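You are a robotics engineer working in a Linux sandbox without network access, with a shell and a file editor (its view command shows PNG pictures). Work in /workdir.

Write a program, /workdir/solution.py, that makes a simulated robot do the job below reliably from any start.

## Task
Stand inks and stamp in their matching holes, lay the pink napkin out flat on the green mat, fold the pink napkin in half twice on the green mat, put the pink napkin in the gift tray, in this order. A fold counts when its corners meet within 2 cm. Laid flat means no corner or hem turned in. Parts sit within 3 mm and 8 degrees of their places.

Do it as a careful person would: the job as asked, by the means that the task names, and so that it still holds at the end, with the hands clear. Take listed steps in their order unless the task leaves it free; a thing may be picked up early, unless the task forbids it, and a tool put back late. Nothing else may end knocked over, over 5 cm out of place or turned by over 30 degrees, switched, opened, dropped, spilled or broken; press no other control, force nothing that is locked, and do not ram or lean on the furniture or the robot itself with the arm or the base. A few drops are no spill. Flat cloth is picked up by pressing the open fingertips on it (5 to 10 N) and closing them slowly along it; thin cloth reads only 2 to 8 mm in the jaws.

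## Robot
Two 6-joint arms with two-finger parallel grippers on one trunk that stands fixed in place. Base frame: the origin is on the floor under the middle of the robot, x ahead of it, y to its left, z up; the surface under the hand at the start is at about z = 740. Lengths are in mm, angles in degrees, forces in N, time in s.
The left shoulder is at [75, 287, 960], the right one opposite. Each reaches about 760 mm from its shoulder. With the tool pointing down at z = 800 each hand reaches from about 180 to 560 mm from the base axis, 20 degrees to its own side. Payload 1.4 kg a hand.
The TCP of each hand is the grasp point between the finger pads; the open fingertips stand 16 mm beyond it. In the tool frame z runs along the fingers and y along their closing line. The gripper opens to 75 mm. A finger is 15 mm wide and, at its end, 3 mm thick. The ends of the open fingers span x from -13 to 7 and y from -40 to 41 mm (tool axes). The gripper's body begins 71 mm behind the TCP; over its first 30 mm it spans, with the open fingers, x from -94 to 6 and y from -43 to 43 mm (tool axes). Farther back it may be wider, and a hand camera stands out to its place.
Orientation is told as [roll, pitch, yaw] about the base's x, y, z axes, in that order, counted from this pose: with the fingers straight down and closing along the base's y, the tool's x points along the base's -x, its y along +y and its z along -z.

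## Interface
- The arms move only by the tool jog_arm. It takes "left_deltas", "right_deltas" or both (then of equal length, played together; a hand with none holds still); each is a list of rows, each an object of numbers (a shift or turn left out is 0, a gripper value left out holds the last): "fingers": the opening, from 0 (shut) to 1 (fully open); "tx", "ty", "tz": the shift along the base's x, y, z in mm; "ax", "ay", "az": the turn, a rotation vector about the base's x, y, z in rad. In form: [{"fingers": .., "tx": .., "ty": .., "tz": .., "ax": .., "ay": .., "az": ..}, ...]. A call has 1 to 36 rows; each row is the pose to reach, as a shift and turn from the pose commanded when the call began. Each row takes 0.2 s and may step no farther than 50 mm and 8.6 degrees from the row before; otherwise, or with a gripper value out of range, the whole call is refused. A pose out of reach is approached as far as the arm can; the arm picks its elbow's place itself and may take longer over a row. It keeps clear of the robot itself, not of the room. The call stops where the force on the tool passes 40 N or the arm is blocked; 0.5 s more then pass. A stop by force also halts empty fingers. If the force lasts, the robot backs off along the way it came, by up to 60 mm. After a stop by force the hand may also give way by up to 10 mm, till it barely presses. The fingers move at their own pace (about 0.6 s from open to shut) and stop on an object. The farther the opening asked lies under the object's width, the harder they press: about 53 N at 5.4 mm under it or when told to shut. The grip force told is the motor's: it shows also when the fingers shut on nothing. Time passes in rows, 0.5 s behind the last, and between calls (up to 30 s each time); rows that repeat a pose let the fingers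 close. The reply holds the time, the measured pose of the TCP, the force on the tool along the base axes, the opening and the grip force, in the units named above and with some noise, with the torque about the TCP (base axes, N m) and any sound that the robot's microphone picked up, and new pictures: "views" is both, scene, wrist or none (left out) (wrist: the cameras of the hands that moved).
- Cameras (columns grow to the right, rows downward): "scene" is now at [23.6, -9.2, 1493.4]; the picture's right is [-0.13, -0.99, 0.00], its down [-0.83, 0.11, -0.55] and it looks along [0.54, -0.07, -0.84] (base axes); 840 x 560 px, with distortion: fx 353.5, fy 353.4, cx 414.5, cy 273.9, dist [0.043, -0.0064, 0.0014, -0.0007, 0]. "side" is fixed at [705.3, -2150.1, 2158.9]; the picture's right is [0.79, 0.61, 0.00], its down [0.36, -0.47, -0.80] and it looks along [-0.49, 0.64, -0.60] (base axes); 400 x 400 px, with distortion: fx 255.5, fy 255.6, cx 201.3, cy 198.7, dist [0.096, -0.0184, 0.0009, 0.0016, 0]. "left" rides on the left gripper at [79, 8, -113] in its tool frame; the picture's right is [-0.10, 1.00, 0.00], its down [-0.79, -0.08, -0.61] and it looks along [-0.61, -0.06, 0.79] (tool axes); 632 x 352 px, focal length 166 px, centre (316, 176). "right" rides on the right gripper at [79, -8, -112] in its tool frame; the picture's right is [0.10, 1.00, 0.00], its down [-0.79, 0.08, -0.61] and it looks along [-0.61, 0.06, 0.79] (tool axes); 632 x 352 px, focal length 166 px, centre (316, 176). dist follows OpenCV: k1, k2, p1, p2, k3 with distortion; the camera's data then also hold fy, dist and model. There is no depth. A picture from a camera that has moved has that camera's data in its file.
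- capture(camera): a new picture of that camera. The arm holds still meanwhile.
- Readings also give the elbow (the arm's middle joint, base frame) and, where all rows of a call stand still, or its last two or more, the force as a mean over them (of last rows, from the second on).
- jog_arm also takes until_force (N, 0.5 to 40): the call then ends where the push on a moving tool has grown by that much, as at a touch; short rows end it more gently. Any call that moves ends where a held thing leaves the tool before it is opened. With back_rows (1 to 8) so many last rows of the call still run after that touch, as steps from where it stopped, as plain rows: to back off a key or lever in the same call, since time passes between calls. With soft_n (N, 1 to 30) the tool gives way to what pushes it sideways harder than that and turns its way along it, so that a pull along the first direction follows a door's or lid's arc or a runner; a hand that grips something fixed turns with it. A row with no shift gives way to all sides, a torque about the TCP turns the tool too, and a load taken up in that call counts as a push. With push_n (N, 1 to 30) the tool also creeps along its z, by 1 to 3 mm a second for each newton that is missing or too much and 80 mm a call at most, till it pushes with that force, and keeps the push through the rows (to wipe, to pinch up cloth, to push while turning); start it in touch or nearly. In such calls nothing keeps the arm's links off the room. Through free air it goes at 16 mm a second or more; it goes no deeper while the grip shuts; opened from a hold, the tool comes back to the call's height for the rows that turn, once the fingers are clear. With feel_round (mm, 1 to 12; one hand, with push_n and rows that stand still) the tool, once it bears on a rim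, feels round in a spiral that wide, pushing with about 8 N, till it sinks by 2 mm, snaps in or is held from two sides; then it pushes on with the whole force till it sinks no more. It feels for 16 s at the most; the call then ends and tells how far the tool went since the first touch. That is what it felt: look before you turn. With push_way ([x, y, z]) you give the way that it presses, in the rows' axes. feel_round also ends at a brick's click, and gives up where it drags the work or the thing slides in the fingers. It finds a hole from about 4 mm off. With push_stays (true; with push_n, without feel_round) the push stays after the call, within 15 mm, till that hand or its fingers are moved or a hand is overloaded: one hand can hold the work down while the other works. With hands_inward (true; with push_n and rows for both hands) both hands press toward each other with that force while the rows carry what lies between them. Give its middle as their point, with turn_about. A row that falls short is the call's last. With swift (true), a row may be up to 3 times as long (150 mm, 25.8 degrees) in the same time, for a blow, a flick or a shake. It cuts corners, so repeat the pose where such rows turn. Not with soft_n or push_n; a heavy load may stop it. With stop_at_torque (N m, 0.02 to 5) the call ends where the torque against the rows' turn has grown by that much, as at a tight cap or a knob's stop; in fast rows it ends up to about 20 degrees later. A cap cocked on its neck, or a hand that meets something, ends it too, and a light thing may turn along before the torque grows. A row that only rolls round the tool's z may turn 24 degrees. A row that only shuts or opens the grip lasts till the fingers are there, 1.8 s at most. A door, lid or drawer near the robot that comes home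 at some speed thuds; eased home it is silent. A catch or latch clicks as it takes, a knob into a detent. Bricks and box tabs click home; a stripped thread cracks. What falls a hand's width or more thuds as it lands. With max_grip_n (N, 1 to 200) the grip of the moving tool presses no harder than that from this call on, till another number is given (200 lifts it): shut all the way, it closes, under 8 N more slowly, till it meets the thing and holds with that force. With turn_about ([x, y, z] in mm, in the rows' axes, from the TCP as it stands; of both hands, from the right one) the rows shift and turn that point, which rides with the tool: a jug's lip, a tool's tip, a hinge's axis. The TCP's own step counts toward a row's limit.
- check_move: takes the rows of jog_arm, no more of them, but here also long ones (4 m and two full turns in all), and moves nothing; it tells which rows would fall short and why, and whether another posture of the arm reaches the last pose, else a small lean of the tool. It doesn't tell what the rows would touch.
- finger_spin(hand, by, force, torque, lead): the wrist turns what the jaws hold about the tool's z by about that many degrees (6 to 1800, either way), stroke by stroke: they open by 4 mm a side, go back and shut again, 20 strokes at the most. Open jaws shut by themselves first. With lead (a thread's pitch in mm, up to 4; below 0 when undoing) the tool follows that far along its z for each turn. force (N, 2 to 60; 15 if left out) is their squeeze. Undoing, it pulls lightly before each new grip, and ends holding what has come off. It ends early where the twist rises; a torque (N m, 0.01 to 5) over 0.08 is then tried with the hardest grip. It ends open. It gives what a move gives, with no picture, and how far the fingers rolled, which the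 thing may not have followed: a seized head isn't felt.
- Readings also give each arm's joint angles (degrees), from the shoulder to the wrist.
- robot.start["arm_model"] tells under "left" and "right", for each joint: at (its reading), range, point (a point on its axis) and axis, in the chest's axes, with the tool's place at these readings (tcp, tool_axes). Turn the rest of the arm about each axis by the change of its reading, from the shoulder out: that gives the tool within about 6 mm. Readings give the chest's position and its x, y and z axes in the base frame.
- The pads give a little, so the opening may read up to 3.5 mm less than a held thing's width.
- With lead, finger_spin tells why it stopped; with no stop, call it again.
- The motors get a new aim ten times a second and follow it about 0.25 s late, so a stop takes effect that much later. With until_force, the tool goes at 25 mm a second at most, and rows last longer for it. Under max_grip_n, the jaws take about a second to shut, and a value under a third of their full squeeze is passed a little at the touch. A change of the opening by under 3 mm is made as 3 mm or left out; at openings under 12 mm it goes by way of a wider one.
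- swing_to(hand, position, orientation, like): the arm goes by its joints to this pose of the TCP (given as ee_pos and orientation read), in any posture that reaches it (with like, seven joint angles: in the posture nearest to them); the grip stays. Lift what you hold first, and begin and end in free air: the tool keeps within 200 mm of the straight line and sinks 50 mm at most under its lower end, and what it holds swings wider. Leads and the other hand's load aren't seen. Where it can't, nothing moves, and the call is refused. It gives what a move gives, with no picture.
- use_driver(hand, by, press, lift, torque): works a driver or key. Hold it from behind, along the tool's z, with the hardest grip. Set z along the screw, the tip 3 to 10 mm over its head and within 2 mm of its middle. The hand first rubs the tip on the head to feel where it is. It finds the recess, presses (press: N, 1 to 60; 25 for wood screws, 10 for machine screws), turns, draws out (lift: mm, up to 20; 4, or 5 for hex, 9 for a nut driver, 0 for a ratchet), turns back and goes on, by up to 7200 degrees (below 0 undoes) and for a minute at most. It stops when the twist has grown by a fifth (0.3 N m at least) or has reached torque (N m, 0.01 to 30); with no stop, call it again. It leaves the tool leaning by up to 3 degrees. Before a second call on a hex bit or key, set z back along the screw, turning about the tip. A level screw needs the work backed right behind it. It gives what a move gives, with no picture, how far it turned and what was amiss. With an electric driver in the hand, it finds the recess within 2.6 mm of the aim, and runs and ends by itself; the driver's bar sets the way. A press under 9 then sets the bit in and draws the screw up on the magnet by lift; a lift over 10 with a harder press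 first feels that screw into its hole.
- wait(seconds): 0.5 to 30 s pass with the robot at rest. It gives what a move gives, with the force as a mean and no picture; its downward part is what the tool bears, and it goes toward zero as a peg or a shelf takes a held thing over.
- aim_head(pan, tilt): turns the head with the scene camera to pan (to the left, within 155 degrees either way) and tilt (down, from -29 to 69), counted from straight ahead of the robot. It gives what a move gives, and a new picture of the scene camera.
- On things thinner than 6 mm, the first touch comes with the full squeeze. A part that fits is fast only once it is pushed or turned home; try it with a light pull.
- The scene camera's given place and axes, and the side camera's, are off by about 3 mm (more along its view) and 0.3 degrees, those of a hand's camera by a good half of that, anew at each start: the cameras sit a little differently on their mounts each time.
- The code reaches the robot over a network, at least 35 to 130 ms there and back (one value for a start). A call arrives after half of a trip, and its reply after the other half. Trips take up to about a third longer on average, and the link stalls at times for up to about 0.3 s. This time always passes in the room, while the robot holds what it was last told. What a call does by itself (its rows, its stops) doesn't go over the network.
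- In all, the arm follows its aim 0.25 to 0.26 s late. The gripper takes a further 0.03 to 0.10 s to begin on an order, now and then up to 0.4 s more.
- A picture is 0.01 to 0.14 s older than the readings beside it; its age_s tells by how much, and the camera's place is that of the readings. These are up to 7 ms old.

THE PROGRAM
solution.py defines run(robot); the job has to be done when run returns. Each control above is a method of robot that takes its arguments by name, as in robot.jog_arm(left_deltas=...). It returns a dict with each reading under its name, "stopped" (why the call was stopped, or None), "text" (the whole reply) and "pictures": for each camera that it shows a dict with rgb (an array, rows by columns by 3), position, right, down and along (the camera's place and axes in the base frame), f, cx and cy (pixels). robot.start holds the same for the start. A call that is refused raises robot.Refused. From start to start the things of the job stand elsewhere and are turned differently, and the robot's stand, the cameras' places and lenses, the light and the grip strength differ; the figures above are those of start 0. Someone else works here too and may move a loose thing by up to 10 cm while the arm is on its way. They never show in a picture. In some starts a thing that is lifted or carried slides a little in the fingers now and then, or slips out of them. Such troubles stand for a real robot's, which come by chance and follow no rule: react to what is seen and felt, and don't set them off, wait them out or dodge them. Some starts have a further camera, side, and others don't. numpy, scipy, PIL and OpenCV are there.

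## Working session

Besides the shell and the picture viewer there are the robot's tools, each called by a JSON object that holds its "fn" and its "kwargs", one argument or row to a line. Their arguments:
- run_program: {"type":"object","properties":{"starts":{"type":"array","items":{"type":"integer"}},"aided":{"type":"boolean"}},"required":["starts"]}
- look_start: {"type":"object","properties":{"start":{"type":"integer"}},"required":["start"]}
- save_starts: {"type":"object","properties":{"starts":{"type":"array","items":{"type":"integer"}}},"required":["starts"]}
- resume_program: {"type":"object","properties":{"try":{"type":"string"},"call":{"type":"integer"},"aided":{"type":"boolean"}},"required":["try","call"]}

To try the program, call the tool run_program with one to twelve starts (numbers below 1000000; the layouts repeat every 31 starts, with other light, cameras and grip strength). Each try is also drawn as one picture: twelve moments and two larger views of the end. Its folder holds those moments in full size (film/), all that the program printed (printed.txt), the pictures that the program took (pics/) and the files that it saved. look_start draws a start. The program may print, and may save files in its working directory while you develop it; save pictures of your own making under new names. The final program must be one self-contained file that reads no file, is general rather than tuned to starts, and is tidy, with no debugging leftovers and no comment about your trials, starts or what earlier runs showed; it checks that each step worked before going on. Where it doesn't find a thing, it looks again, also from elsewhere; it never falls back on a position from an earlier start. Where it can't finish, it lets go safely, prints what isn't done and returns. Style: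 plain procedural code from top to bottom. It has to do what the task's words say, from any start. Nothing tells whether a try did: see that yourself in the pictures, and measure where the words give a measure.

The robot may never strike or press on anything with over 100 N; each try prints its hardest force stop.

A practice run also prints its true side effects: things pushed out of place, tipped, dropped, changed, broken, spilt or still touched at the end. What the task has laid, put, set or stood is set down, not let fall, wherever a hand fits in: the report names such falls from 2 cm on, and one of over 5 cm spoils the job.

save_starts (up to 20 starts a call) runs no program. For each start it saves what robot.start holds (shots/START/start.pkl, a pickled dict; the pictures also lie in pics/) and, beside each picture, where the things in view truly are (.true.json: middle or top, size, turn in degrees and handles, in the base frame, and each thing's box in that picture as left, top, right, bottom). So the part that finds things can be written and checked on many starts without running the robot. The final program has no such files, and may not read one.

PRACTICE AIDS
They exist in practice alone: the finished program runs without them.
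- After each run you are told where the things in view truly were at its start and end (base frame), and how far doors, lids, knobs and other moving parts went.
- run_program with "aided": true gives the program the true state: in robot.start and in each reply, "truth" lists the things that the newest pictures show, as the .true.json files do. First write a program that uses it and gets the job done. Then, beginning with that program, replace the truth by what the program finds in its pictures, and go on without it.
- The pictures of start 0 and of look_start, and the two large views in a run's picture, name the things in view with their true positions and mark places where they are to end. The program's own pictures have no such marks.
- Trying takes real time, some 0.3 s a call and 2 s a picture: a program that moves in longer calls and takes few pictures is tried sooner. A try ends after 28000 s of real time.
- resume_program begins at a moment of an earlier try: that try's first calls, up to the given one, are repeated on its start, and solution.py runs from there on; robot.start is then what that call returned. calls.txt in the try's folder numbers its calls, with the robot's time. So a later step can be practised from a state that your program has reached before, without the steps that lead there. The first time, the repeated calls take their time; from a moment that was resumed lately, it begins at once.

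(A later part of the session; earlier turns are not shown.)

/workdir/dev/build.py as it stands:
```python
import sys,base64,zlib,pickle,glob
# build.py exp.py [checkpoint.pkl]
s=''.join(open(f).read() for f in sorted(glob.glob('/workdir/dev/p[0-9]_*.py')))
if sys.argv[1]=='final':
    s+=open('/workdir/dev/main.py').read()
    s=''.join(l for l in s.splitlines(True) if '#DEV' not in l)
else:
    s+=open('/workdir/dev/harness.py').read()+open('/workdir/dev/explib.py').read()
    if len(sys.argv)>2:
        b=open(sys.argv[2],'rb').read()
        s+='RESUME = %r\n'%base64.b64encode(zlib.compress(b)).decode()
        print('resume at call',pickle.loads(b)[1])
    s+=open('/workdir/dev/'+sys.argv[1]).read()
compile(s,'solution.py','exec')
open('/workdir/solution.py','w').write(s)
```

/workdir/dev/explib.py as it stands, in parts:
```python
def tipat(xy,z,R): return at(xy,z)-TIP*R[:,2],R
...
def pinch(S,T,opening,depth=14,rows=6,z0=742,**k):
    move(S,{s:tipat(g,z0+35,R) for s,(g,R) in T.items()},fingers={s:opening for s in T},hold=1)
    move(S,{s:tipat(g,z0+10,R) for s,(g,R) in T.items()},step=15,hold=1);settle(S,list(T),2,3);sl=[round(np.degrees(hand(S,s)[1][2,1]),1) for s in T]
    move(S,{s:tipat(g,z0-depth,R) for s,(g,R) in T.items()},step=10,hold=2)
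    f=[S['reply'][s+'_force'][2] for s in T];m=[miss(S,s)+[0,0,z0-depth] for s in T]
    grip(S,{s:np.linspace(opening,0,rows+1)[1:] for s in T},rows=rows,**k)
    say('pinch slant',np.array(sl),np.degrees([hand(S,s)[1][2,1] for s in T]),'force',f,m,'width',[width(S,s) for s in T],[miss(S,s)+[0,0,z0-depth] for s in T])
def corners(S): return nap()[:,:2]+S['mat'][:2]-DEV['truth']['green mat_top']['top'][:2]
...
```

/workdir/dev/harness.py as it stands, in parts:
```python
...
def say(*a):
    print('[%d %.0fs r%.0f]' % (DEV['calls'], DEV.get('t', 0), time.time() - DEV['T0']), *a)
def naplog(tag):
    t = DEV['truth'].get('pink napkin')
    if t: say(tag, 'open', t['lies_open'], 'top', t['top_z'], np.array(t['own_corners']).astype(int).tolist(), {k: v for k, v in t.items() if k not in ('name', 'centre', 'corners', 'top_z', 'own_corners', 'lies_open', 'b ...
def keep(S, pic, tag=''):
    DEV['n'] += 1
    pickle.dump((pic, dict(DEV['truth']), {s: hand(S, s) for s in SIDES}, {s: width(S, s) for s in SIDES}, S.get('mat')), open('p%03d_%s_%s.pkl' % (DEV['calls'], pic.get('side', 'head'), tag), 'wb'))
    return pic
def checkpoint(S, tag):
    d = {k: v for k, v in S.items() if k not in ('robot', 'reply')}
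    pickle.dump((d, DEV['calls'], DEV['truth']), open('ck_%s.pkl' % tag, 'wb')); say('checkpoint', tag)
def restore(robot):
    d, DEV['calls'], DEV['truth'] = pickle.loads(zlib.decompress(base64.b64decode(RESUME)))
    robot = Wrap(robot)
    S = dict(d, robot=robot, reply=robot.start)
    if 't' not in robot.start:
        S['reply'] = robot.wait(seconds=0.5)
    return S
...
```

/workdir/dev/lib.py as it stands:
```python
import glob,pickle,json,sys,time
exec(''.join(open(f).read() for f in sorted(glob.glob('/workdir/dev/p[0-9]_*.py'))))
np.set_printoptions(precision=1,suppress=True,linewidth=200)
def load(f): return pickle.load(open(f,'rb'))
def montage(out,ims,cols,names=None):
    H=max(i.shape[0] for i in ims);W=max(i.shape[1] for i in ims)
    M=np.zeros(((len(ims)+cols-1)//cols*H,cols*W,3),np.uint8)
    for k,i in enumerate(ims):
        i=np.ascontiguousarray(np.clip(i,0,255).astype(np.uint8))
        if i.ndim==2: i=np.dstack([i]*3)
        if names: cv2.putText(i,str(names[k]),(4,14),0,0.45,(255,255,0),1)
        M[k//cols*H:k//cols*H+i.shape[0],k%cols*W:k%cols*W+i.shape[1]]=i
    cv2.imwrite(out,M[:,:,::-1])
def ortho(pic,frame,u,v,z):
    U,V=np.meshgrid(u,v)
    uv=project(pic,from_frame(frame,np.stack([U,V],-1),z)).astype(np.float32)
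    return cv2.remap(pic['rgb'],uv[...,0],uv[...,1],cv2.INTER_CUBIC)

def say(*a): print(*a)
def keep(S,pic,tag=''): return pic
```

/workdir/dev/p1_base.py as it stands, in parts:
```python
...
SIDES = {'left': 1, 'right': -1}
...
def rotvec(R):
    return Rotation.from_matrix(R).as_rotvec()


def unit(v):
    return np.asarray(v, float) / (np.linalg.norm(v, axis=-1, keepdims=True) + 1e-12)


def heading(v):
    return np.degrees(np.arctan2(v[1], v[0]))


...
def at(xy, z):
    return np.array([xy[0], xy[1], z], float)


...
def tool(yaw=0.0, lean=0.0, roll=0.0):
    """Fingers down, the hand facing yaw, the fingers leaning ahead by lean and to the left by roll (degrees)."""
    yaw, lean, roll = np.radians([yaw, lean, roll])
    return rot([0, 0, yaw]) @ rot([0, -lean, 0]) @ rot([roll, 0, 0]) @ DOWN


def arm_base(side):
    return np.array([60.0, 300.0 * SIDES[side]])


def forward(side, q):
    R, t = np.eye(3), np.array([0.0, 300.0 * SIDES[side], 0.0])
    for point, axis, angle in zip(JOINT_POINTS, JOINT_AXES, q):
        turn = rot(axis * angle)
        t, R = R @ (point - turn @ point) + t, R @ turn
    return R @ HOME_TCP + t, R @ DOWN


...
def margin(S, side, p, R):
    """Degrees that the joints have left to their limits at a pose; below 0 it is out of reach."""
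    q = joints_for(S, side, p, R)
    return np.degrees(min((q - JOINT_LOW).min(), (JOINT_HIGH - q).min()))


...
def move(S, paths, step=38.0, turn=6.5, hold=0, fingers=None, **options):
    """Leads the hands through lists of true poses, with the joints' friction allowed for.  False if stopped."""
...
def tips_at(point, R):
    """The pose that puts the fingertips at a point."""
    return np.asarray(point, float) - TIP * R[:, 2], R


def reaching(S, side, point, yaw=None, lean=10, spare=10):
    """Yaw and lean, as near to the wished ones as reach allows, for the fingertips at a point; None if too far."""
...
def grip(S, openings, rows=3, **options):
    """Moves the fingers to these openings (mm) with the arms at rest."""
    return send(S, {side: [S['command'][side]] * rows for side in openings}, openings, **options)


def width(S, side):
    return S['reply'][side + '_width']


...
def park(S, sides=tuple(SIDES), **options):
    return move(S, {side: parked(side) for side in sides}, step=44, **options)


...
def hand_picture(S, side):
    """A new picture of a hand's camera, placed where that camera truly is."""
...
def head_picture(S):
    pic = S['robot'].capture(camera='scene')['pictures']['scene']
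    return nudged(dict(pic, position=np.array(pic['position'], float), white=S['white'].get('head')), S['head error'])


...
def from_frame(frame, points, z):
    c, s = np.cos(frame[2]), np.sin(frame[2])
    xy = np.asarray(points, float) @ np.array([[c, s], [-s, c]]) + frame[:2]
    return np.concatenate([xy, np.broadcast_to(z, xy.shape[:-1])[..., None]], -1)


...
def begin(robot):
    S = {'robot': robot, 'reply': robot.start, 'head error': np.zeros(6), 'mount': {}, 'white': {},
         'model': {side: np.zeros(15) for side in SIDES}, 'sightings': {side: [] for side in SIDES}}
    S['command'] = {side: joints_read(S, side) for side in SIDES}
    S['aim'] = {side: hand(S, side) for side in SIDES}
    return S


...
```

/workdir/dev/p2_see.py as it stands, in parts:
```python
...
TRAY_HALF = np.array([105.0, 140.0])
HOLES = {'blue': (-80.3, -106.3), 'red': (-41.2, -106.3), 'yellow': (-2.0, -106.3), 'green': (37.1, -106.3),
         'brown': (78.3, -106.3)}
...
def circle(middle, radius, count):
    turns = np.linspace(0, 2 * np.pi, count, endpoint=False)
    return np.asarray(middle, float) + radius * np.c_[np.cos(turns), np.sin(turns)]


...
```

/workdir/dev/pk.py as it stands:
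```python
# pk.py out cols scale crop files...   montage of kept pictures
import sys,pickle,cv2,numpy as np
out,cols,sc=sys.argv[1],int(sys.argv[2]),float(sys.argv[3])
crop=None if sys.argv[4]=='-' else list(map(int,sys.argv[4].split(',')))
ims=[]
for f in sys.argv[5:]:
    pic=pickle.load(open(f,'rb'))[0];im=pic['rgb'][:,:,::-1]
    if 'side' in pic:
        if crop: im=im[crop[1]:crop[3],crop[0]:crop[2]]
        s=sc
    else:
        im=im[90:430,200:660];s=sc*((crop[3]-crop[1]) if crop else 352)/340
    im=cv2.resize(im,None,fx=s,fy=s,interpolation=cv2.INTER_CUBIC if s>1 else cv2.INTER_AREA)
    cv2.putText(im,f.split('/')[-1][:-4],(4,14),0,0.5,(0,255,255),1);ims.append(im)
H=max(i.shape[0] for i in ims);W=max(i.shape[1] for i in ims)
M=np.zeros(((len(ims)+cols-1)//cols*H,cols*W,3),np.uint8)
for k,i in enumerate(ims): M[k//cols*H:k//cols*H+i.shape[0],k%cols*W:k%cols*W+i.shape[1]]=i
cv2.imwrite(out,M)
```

View /tmp/a.png

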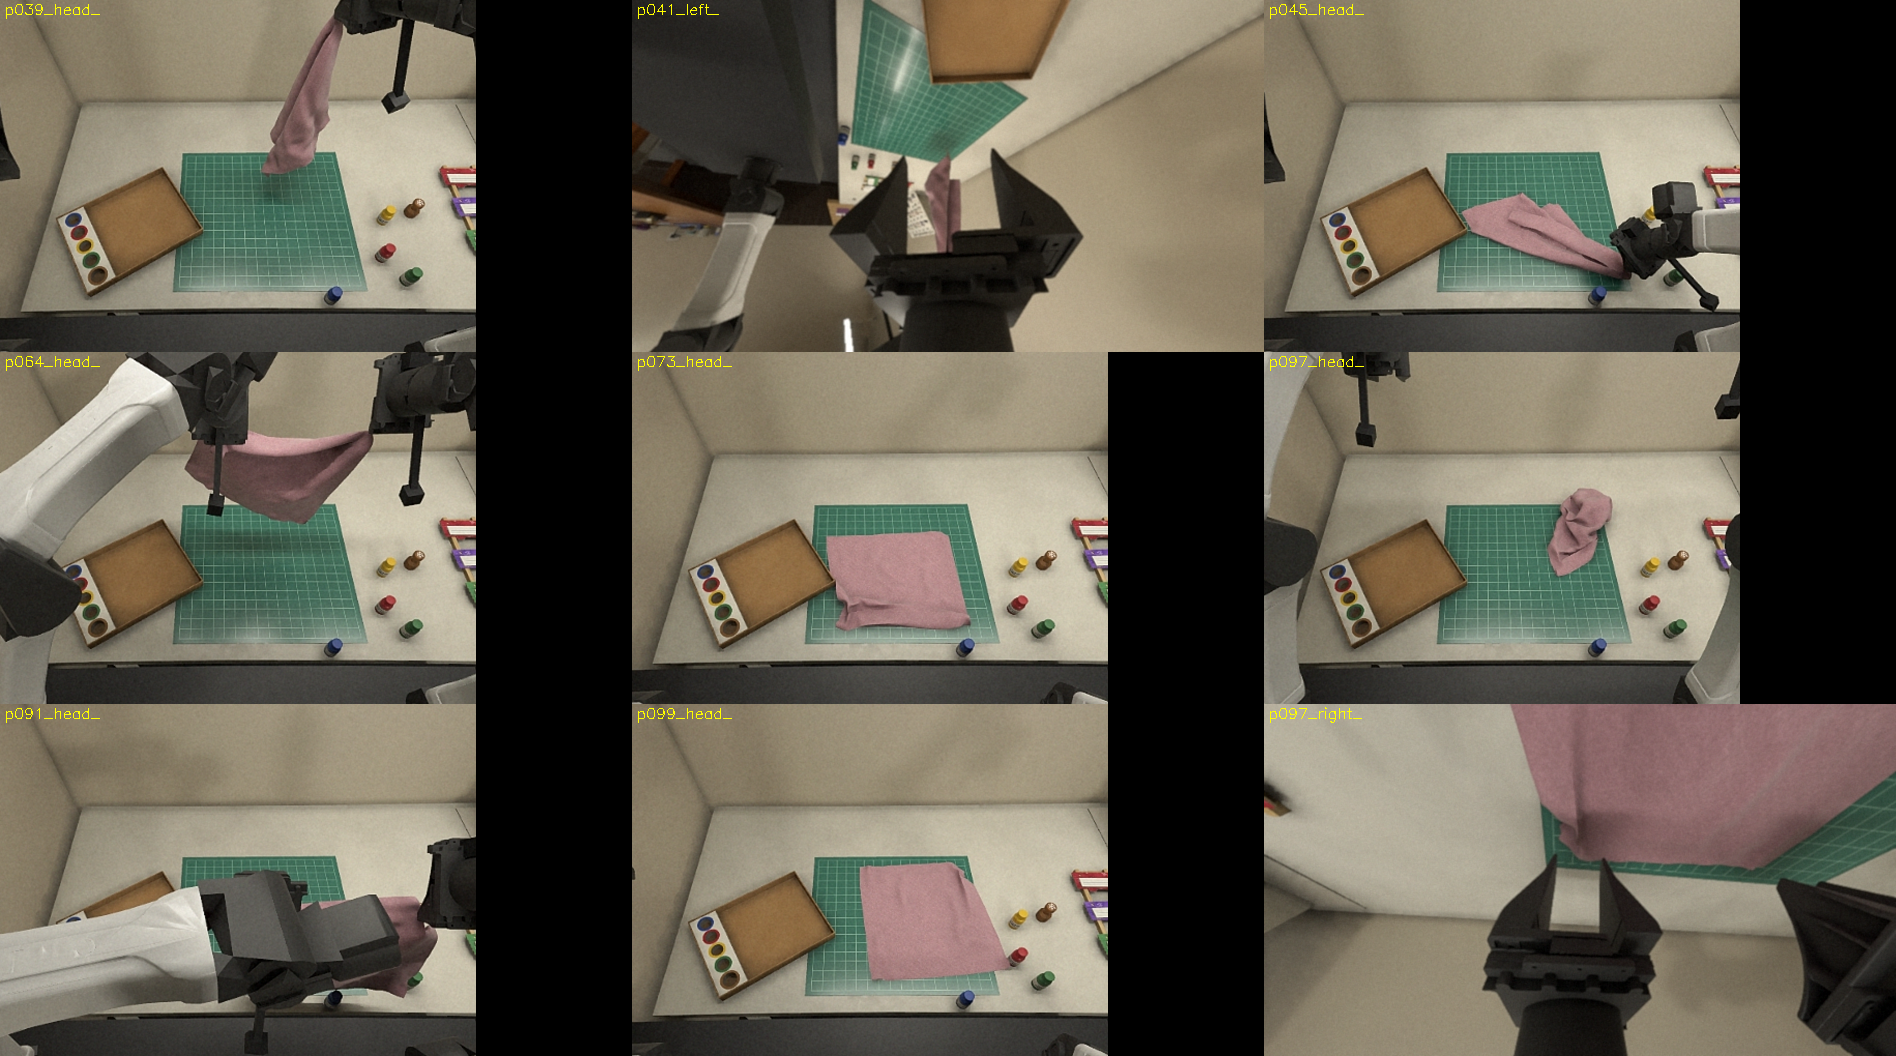

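View /tmp/b.png

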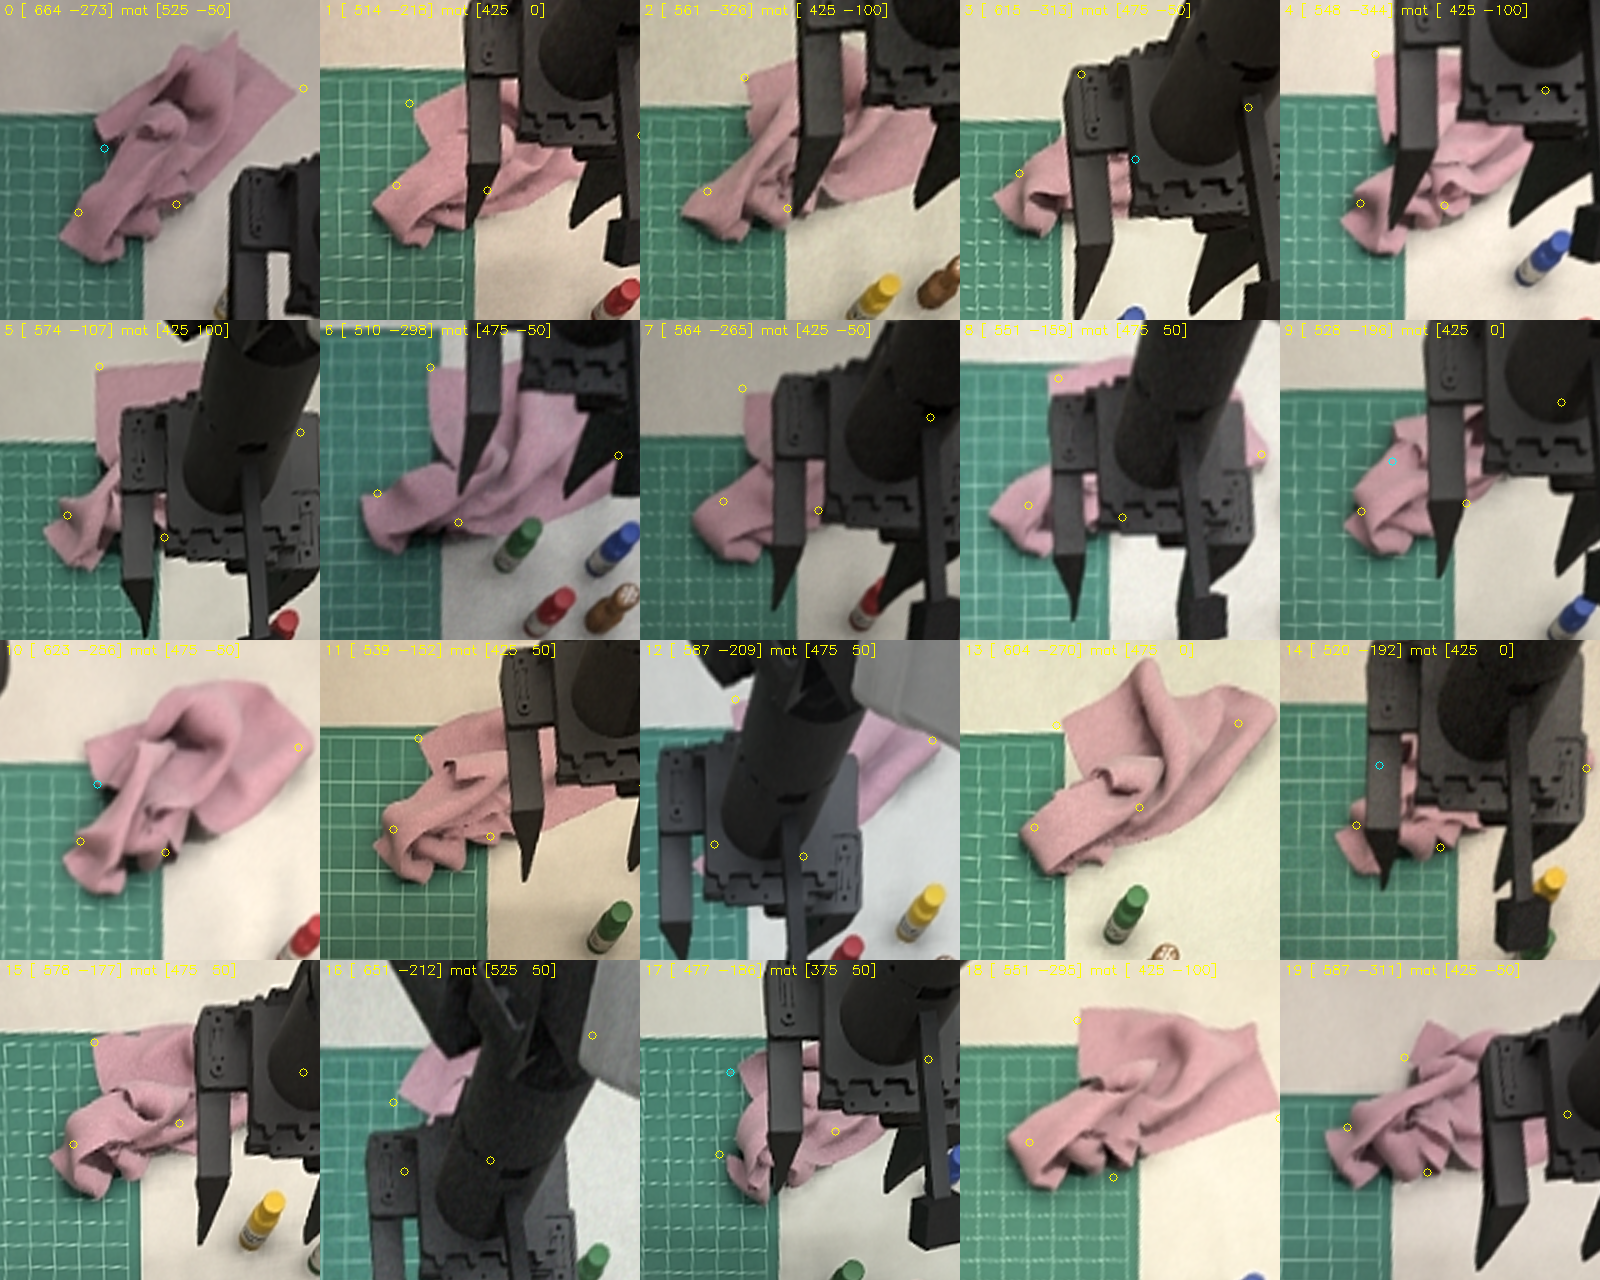

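```bash
cd /workdir; cat > dev/t14.py <<'E'
exec(open('/workdir/dev/lib.py').read())
ims=[];names=[]
for s in range(20):
    T={}
    for f in glob.glob(f'shots/{s}/pics/*.true.json'):
        T.update({t['name']+('_top' if 'top' in t else ''):t for t in json.load(open(f))['things']})
    m=np.array(T['green mat_top']['top'][:2]);t=T['gift tray'];fr=np.r_[t['centre'][:2],np.radians(t['yaw'])]
    im=np.full((330,400,3),230,np.uint8)
    px=lambda p:np.int32(np.c_[(620-p[:,1])/3,(900-p[:,0])/3])
    cv2.fillPoly(im,[px(m+np.array([[1,1],[1,-1],[-1,-1],[-1,1]])*[190,210])],(60,150,120))
    cv2.fillPoly(im,[px(from_frame(fr,np.array([[1,1],[1,-1],[-1,-1],[-1,1]])*TRAY_HALF,0))],(170,120,60))
    for p in px(from_frame(fr,list(HOLES.values()),0)): cv2.circle(im,tuple(map(int,p)),5,(255,255,255),-1)
    for sd in SIDES:
        p=tuple(map(int,px(arm_base(sd)[None])[0]));cv2.circle(im,p,5,(0,0,0),-1);cv2.circle(im,p,163,(120,120,120),1);cv2.circle(im,p,220,(180,180,180),1)
    ims.append(im);names.append(f"{s} {m.astype(int)} {T['green mat_top']['yaw']}")
montage('/tmp/b.png',ims,5,names)
d=load('runs/010_start2/ck_flat.pkl');print(d[0].keys(),d[1],d[2]['pink napkin'],d[0]['mat'])
E
python3 dev/t14.py
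```

```text
dict_keys(['head error', 'mount', 'model', 'sightings', 'command', 'aim', 'mat']) 99 {'name': 'pink napkin', 'centre': [431.0, -174.0, 744.0], 'corners': [[589.0, -265.0, 745.0], [579.0, -14.0, 743.0], [267.0, -34.0, 747.0], [295.0, -342.0, 755.0]], 'top_z': 762.0, 'own_corners': [[579.0, -14.0, 743.0], [552.0, -282.0, 743.0], [295.0, -342.0, 755.0], [267.0, -34.0, 747.0]], 'lies_open': 0.94} [424.8 -99.9   0. ]
```

View /tmp/b.png

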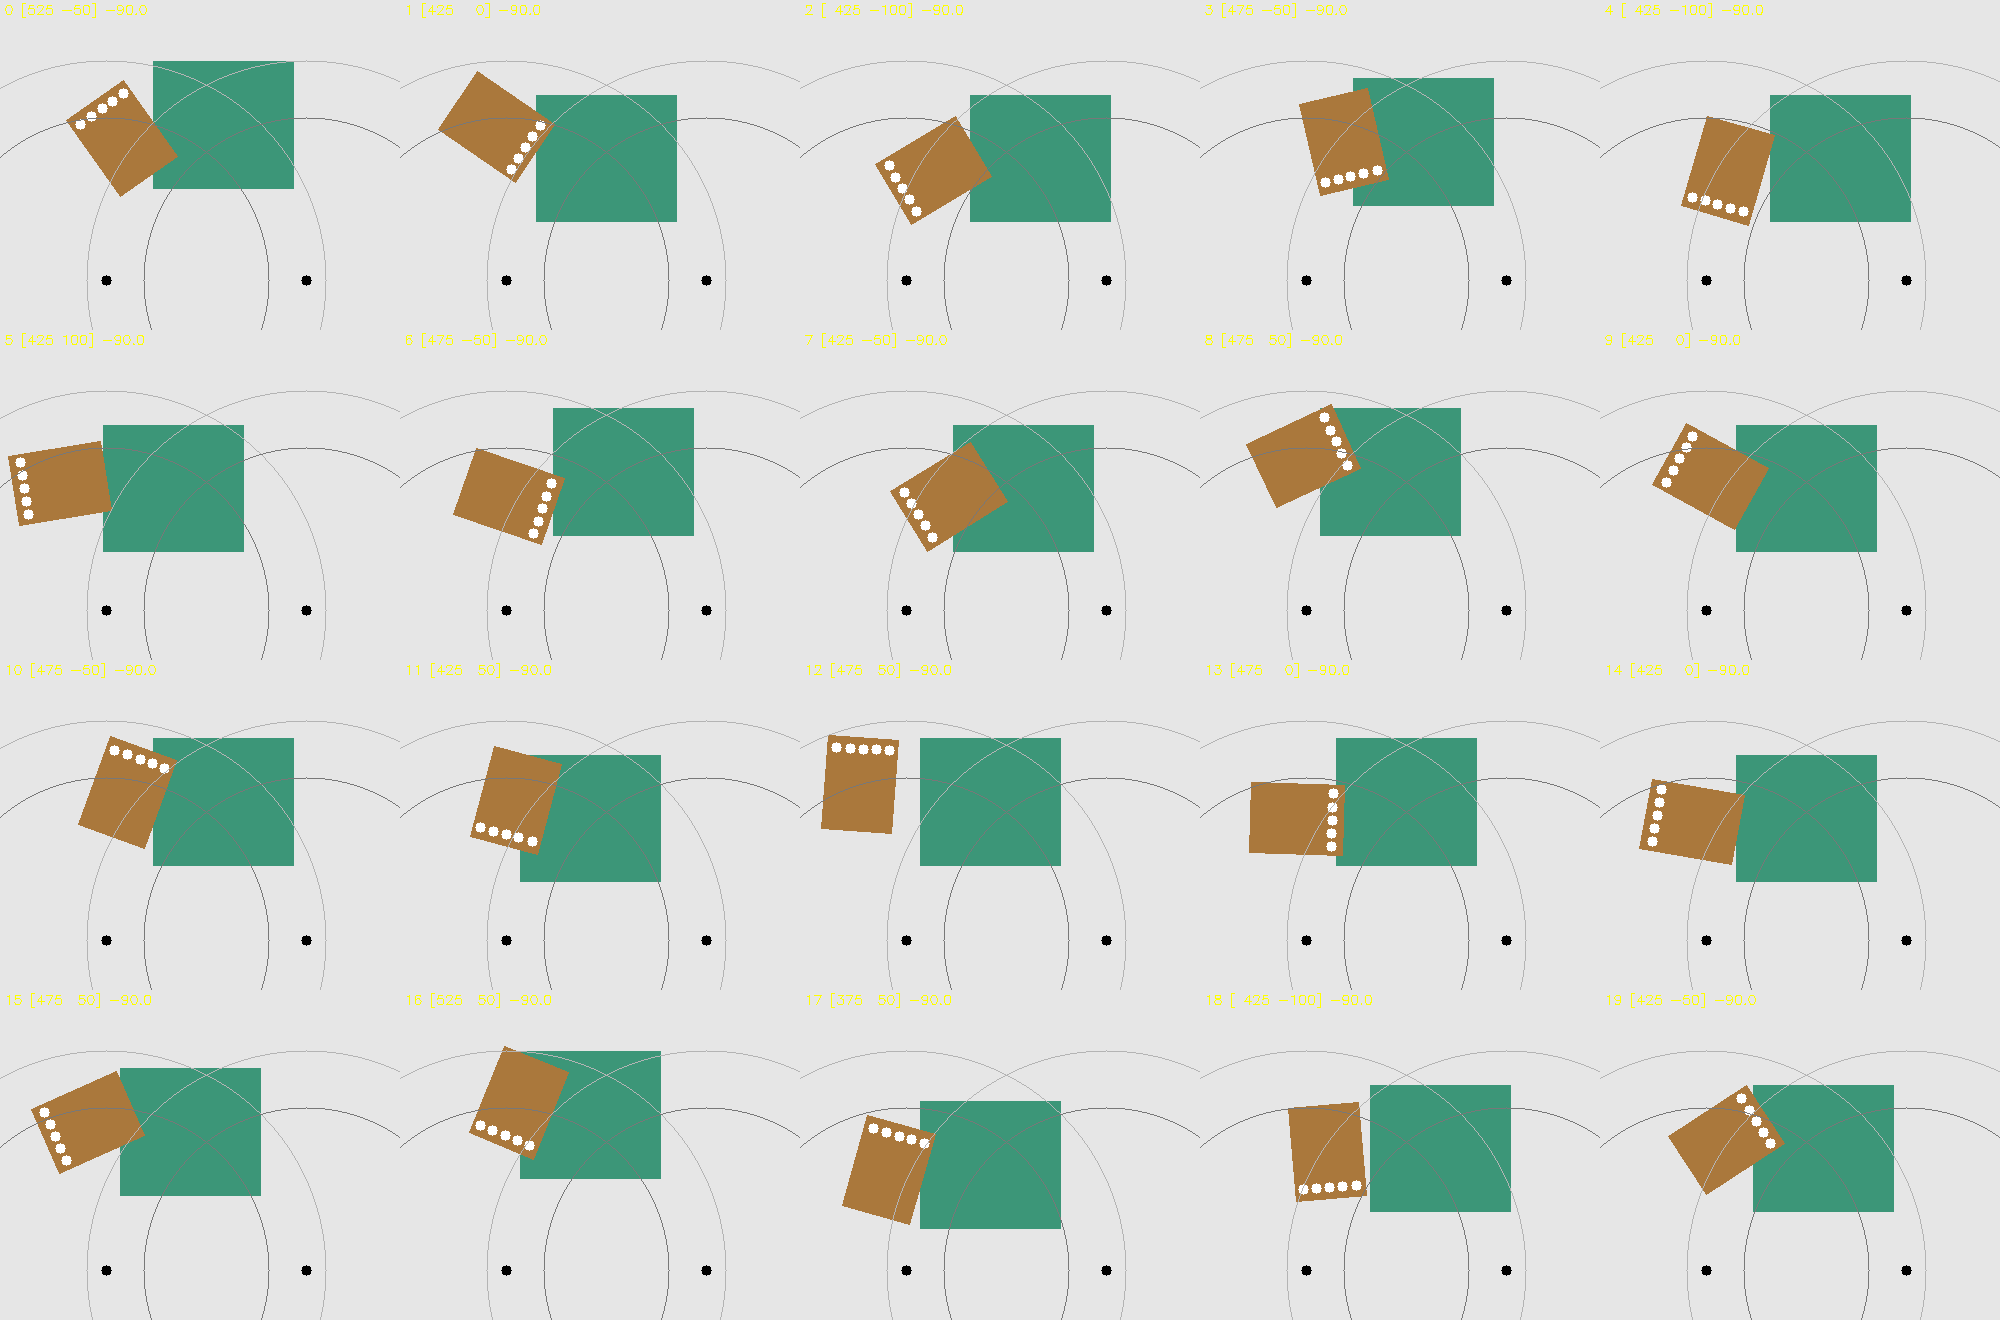

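```bash
cd /workdir; cat > dev/exp11.py <<'E'
def look(S,tag):
    park(S,hold=1);keep(S,head_picture(S),tag);naplog(tag)
def facing(S,side,xy,yaw,z=770,lean=8):
    for lean in range(lean,56,3):
        if margin(S,side,*tips_at(at(xy,z),tool(yaw,lean)))>10: break
    say(side,yaw,lean,margin(S,side,*tips_at(at(xy,z),tool(yaw,lean))))
    return tool(yaw,lean)
def run(robot):
    S=restore(robot);S['white']={}
    C=corners(S)
    a,b=(C[0]+C[3])/2,np.array([434,-305.]);u=unit(a-b);n=np.array([u[1],-u[0]])
    T={'left':(a-22*u,facing(S,'left',a,heading(-u))),'right':(b+22*u,facing(S,'right',b,heading(u)))}
    move(S,{s:tipat(g,860,R) for s,(g,R) in T.items()},fingers={s:36 for s in T},hold=2)
    pinch(S,T,36,z0=743)
    def path(L,**k): return move(S,{s:[tipat(g+n*x+u*SIDES[s]*h+[0,y],z,R) for x,y,z,h in L] for s,(g,R) in T.items()},**k)
    path([(0,0,775,0)],step=12);say([width(S,s) for s in SIDES])
    path([(0,10,850,0),(10,40,905,2)],step=25,hold=2)
    keep(S,head_picture(S));naplog('up')
    path([(-10,50,885,2),(-60,50,830,2),(-120,50,765,2),(-135,50,752,2)],step=20,hold=2)
    keep(S,head_picture(S));naplog('down')
    grip(S,{s:20 for s in SIDES})
    path([(-135,50,800,2)],step=15)
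    for s in SIDES: keep(S,hand_picture(S,s))
    look(S,'fold1');checkpoint(S,'fold1')
    C=corners(S)
    g=C.mean(0)-75*n
    side='right';R=facing(S,side,g,heading(n))
    T={side:(g,R)}
    move(S,{s:tipat(g,860,R) for s,(g,R) in T.items()},fingers={s:36 for s in T},hold=2)
    pinch(S,T,36,z0=746)
    def path(L,**k): return move(S,{s:[tipat(g+n*x+u*y,z,R) for x,y,z in L] for s,(g,R) in T.items()},**k)
    path([(0,0,775)],step=12);say([width(S,s) for s in SIDES])
    path([(0,0,850),(20,20,905)],step=25,hold=2)
    keep(S,head_picture(S));naplog('up')
    path([(20,0,885),(20,-50,830),(20,-110,765),(20,-125,755)],step=20,hold=2)
    keep(S,head_picture(S));naplog('down')
    grip(S,{side:24})
    path([(20,-125,810)],step=15)
    keep(S,hand_picture(S,side))
    look(S,'fold2');checkpoint(S,'fold2')
E
python3 dev/build.py exp11.py runs/010_start2/ck_flat.pkl
```

```text
resume at call 99
```

{"fn": "resume_program", "kwargs": {
  "try": "010_start2",
  "call": 99,
  "aided": true
}}

```text
start 2: the program ran to its end; ended at 231 s after 36 calls; force stops 0; side effects: none; picture: runs/018_start2/film.png
truly, at the start (base frame, mm): gift tray middle [388.0, 220.0, 754.0], turned -149.0 degrees; blue ink bottle middle [219.0, -226.0, 769.0], turned 35.0 degrees; red ink bottle middle [311.0, -356.0, 769.0], turned 108.0 degrees; yellow ink bottle middle [404.0, -383.0, 769.0], turned -34.0 degrees; green ink bottle middle [259.0, -396.0, 769.0], turned 0.0 degrees; snowflake stamp middle [424.0, -454.0, 767.0], turned 18.0 degrees; pink napkin middle [561.0, -326.0, 756.0], its own corners [[530.0, -233.0, 744.0], [513.0, -313.0, 741.0], [552.0, -492.0, 741.0], [644.0, -270.0, 741.0]], 32% lying open; green mat top [425.0, -100.0,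 742.0], turned -90.0 degrees; gift tray top [405.0, 194.0, 746.0], turned -149.0 degrees
truly, at the end (base frame, mm): gift tray middle [388.0, 220.0, 754.0], turned -149.0 degrees; blue ink bottle middle [219.0, -226.0, 769.0], turned 35.0 degrees; red ink bottle middle [311.0, -356.0, 769.0], turned 108.0 degrees; yellow ink bottle middle [404.0, -383.0, 769.0], turned -34.0 degrees; green ink bottle middle [259.0, -396.0, 769.0], turned 0.0 degrees; snowflake stamp middle [424.0, -454.0, 767.0], turned 18.0 degrees; pink napkin middle [354.0, -130.0, 745.0], its own corners [[430.0, 22.0, 743.0], [417.0, -264.0, 743.0], [392.0, -288.0, 743.0], [408.0, 4.0, 742.0]], 48% lying open; green mat top [425.0, -100.0, 742.0], turned -90.0 degrees; gift tray top [405.0, 194.0, 746.0], turned -149.0 degrees; green album page middle [347.0, -615.0, 755.0], turned -87.0 degrees
[99 169s r68] left -87.71390126666189 8 25.683837030206814
[99 169s r68] right 92.28609873333811 8 23.512965899989236
[107 189s r94] pinch slant [-0.2  0. ] [ 0.1 -0.2] force [9.6, 12.4] [array([  1.4,  -1.8, 741.9]), array([  4.1,   2.1, 741.6])] width [1.8, 7.3] [array([ -0.2,  -2.1, 742.1]), array([  1.9,   0.9, 741.5])]
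[108 191s r98] [1.8, 1.5]
[110 193s r105] up open 0.12 top 918.0 [[453, 15, 761], [441, -280, 764], [416, -299, 786], [429, -8, 766]] 
[112 196s r116] down open 0.49 top 765.0 [[434, 34, 743], [424, -264, 743], [388, -286, 743], [410, 6, 742]] 
[118 206s r129] fold1 open 0.5 top 764.0 [[433, 34, 743], [424, -264, 743], [388, -286, 743], [410, 6, 742]] 
[118 206s r129] checkpoint fold1
[118 206s r129] right 2.286098733338105 8 53.48420972598826
stopped: stopped in row 4 (right hand): the held thing left the tool; the commanded pose is now the measured one
[125 217s r143] pinch slant [0.1] [0.1] force [13.3] [array([  3.7,   1.3, 742.2])] width [10.3] [array([ -0.,  -0., 732.])]
[126 218s r147] [19.8, 13.2]
[128 221s r149] up open 0.48 top 765.0 [[430, 22, 743], [417, -264, 743], [391, -288, 743], [408, 4, 742]] 
[130 225s r155] down open 0.48 top 764.0 [[430, 22, 743], [417, -264, 743], [391, -288, 743], [408, 4, 742]] 
[135 231s r166] fold2 open 0.48 top 765.0 [[430, 22, 743], [417, -264, 743], [392, -288, 743], [408, 4, 742]] 
[135 231s r166] checkpoint fold2
```

```bash
cd /workdir; python3 dev/pk.py /tmp/a.png 3 1.0 - runs/018_start2/p1*.pkl; tail -22 runs/018_start2/calls.txt | cut -c1-250
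```

```text
114 199.8 s jog_arm
115 200.5 s jog_arm
116 201.3 s jog_arm
117 206.1 s jog_arm
118 206.2 s capture
119 209.2 s jog_arm
120 210.6 s jog_arm
121 211.8 s jog_arm
122 212.7 s jog_arm
123 213.7 s jog_arm
124 215.3 s jog_arm
125 217.3 s jog_arm
126 218.5 s jog_arm
127 220.7 s jog_arm
128 220.8 s capture
129 224.7 s jog_arm
130 224.7 s capture
131 226.1 s jog_arm
132 227.5 s jog_arm
133 228.3 s jog_arm
134 230.7 s jog_arm
135 230.8 s capture
```

View /tmp/a.png

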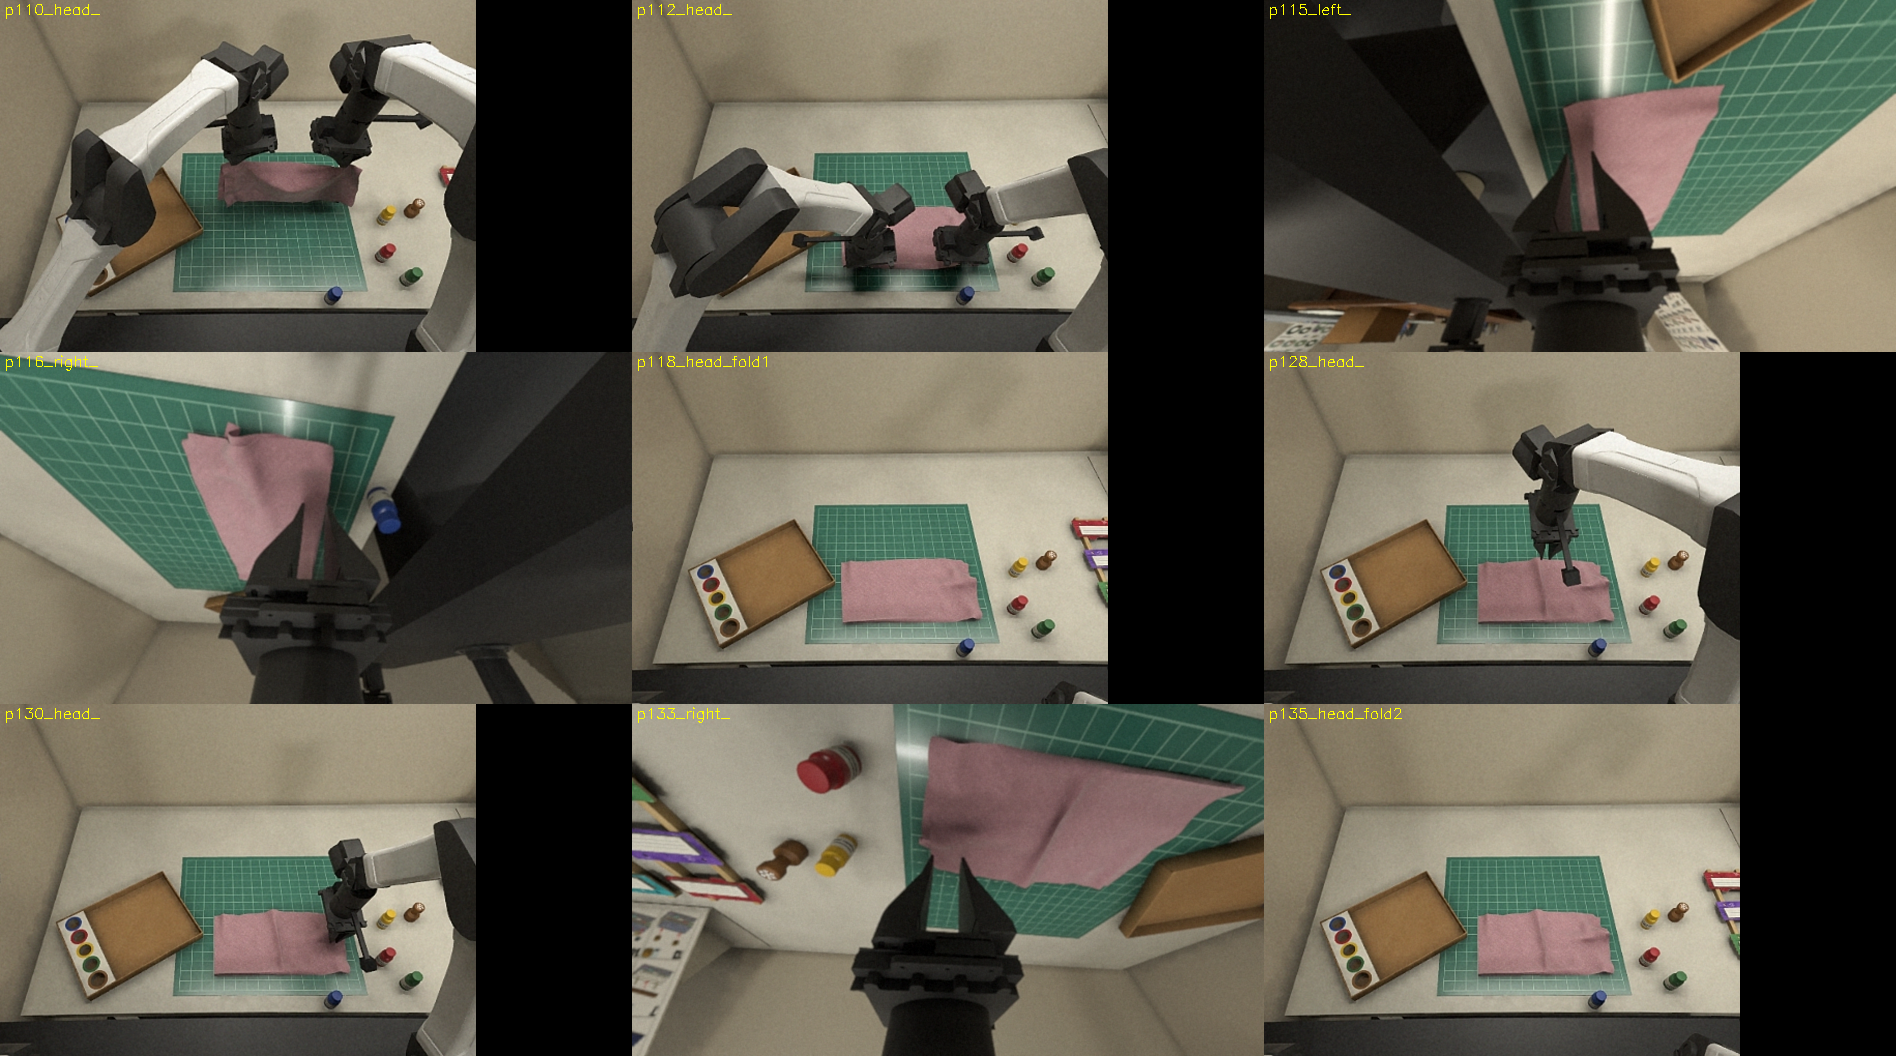

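```bash
cd /workdir; cat > dev/t15.py <<'E'
exec(open('/workdir/dev/lib.py').read())
S={'model':{s:np.zeros(15) for s in SIDES}}
for z in (735,800,900,1000,1060,1120,1190):
    row=[]
    for d in range(200,760,40):
        r=reaching(S,'right',np.array([60+d,-300,z]),0,8)
        row.append('%3d'%r[1] if r else '  -')
    print(z,' '.join(row))
print('   ',' '.join('%3d'%d for d in range(200,760,40)))
E
python3 dev/t15.py; grep -v NOTE runs/008_start2/printed.txt | cut -c1-330 | sed -n 5,16p
```

```text
735   8   8   8   8   8   8   8   8   8  17  26  35  47  59
800   8   8   8   8   8   8   8   8  11  20  29  38  47  59
900   8   8   8   8   8   8   8  11  17  26  35  44  53  62
1000  14  11  11  11  14  17  20  23  29  35  44  53  59  71
1060  29  26  23  23  23  26  29  32  38  44  50  59  68  77
1120  44  38  35  35  35  35  38  41  47  53  59  68  74  83
1190  56  53  50  47  47  47  50  53  59  65  71  77  86   -
    200 240 280 320 360 400 440 480 520 560 600 640 680 720
[58 109s r133] up open 0.17 top 1109.0 [[590, 11, 933], [470, -187, 843], [480, -234, 1073], [489, -16, 1081]] 
[59 110s r136] 115 [(array([  46.7,  110.5, 1083.9]), [6.8, -8.2, 4.4], 2.4), (array([  56. ,  -96.9, 1106.8]), [6.1, 2.9, 4.7], 1.1)]
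[60 111s r140] 120 [(array([  44.4,  118.5, 1093.5]), [9.5, -11.8, 6.7], 2.4), (array([  57.2, -103.8, 1106.8]), [5.2, 3.2, 3.8], 1.1)]
[61 112s r143] 125 [(array([  46.1,  122.9, 1100.1]), [9.0, -11.6, 7.6], 2.4), (array([  57.7, -108.1, 1106.4]), [5.6, 2.6, 4.9], 1.1)]
[62 113s r145] 130 [(array([  45.7,  125.6, 1100. ]), [9.6, -11.6, 7.1], 2.4), (array([  58.3, -113.6, 1106.2]), [7.8, 3.1, 5.6], 1.1)]
[63 115s r148] 135 [(array([  45.6,  132.5, 1095.1]), [8.7, -11.2, 7.9], 2.4), (array([  58. , -118.3, 1105.8]), [7.7, 3.1, 5.2], 1.1)]
[64 115s r150] taut open 0.16 top 1109.0 [[564, 82, 933], [477, -187, 846], [480, -248, 1069], [490, 12, 1081]] 
[64 115s r150] checkpoint taut
[66 120s r163] down open 0.73 top 773.0 [[509, 74, 747], [509, -228, 743], [276, -239, 750], [297, 17, 747]] 
[73 127s r176] flat open 0.76 top 771.0 [[509, 74, 747], [509, -228, 743], [278, -241, 744], [299, 36, 743]] 
[73 127s r176] checkpoint flat
```

```bash
cd /workdir; cat > dev/exp12.py <<'E'
def run(robot):
    S=begin(robot);park(S)
    def ok(side,pose,other=None):
        rows={}
        for s,ps in [(side,pose)]+([other] if other else []):
            p0,R0=forward(s,S['command'][s]);rows[s+'_deltas']=[]
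            for p,R in ((ps[0]+[60,0,60],ps[1]),ps):
                rows[s+'_deltas'].append(dict(zip(('tx','ty','tz','ax','ay','az'),map(float,np.r_[p-p0,rotvec(R@R0.T)]))))
        return robot.check_move(**rows)['text']
    print(ok('right',tips_at([400,-100,750],tool(0,10))));print(ok('right',tips_at([200,-50,750],tool(0,10))))
    good=lambda t:'short' not in t
    for z,lean,yaw in ((745,0,0),(745,15,0),(745,8,45),(745,8,90),(1060,30,0),(1060,30,40)):
        row=[]
        for y in (100,50,0,-50,-100,-150,-200,-250,-300):
            lo,hi=140,396
            while hi-lo>8:
                x=(lo+hi)/2
                if good(ok('right',tips_at([x,y,z],tool(yaw,lean)))): hi=x
                else: lo=x
            row.append(int(hi))
        print(z,lean,yaw,row)
    for z,lean,yaw in ((745,8,0),(745,8,45),(745,8,90),(745,25,90),(900,25,90),(900,8,90)):
        lo,hi=20,148
        while hi-lo>4:
            h=(lo+hi)/2
            if good(ok('right',tips_at([420,-h,z],tool(yaw,lean)),('left',tips_at([420,h,z],tool(-yaw,lean))))): hi=h
            else: lo=h
        print('half',z,lean,yaw,hi)
E
python3 dev/build.py exp12.py
```

```text
(no output)
```

{"fn": "run_program", "kwargs": {
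  "starts": [2],
  "aided": true
}}

```text
start 2: the program ran to its end; ended at 23 s after 303 calls; force stops 0; side effects: none; picture: runs/019_start2/film.png
truly, at the start (base frame, mm): gift tray middle [388.0, 220.0, 754.0], turned -149.0 degrees; blue ink bottle middle [219.0, -226.0, 769.0], turned 35.0 degrees; red ink bottle middle [311.0, -356.0, 769.0], turned 108.0 degrees; yellow ink bottle middle [404.0, -383.0, 769.0], turned -34.0 degrees; green ink bottle middle [259.0, -396.0, 769.0], turned 0.0 degrees; snowflake stamp middle [424.0, -454.0, 767.0], turned 18.0 degrees; pink napkin middle [561.0, -326.0, 756.0], its own corners [[530.0, -233.0, 744.0], [513.0, -313.0, 741.0], [552.0, -492.0, 741.0], [644.0, -270.0, 741.0]], 32% lying open; green mat top [425.0, -100.0, 742.0], turned -90.0 degrees; gift tray top [405.0, 194.0, 746.0], turned -149.0 degrees
truly, at the end (base frame, mm): gift tray middle [388.0, 220.0, 754.0], turned -149.0 degrees; blue ink bottle middle [219.0, -226.0, 769.0], turned 35.0 degrees; red ink bottle middle [311.0, -356.0, 769.0], turned 108.0 degrees; yellow ink bottle middle [404.0, -383.0, 769.0], turned -34.0 degrees; green ink bottle middle [259.0, -396.0, 769.0], turned 0.0 degrees; snowflake stamp middle [424.0, -454.0, 767.0], turned 18.0 degrees; pink napkin middle [561.0, -326.0, 756.0], its own corners [[530.0, -233.0, 744.0], [513.0, -313.0, 741.0], [552.0, -492.0, 741.0], [644.0, -270.0, 741.0]], 32% lying open; green mat top [425.0, -100.0, 742.0], turned -90.0 degrees; gift tray top [405.0, 194.0, 746.0], turned -149.0 degrees; green album page middle [347.0, -615.0, 755.0], turned -87.0 degrees
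every row is in reach
right hand would fall short: row 2 (row 2: the arm would meet the robot's body; short by 8.0 mm and 0.0 degrees; no clear posture reaches the last pose from here; it does with the tool turned by [-10.0, 11.0, -2.0] degrees about the base axes)
745 0 0 [172, 172, 172, 172, 172, 172, 196, 204, 212]
745 15 0 [300, 300, 300, 300, 300, 300, 300, 300, 300]
745 8 45 [244, 244, 244, 244, 244, 244, 244, 244, 244]
745 8 90 [228, 228, 228, 228, 228, 228, 228, 228, 228]
1060 30 0 [396, 396, 396, 396, 260, 212, 196, 188, 180]
1060 30 40 [396, 396, 148, 148, 148, 148, 148, 220, 396]
half 745 8 0 76.0
half 745 8 45 88.0
half 745 8 90 96.0
half 745 25 90 28.0
half 900 25 90 36.0
half 900 8 90 148
```

```bash
cd /workdir; cat > dev/exp12.py <<'E'
def run(robot):
    S=begin(robot);park(S)
    def ok(side,pose):
        p0,R0=forward(side,S['command'][side]);p,R=pose
        rows=[dict(zip(('tx','ty','tz','ax','ay','az'),map(float,np.r_[q-p0,rotvec(R@R0.T)]))) for q in (at([380,p[1]],p[2]),p)]
        return robot.check_move(**{side+'_deltas':rows})['text']
    good=lambda t:'body' not in t
    for yaw,lean in ((0,0),(0,10),(0,20),(0,35),(45,10),(90,0)):
      for y in (-100,-280):
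        row=[]
        for z in (728,745,760,780,820,860,900,1000):
            lo,hi=100,356
            while hi-lo>8:
                x=(lo+hi)/2
                if good(ok('right',tips_at([x,y,z],tool(yaw,lean)))): hi=x
                else: lo=x
            row.append(int(hi))
        print(yaw,lean,y,row)
E
python3 dev/build.py exp12.py
```

```text
(no output)
```

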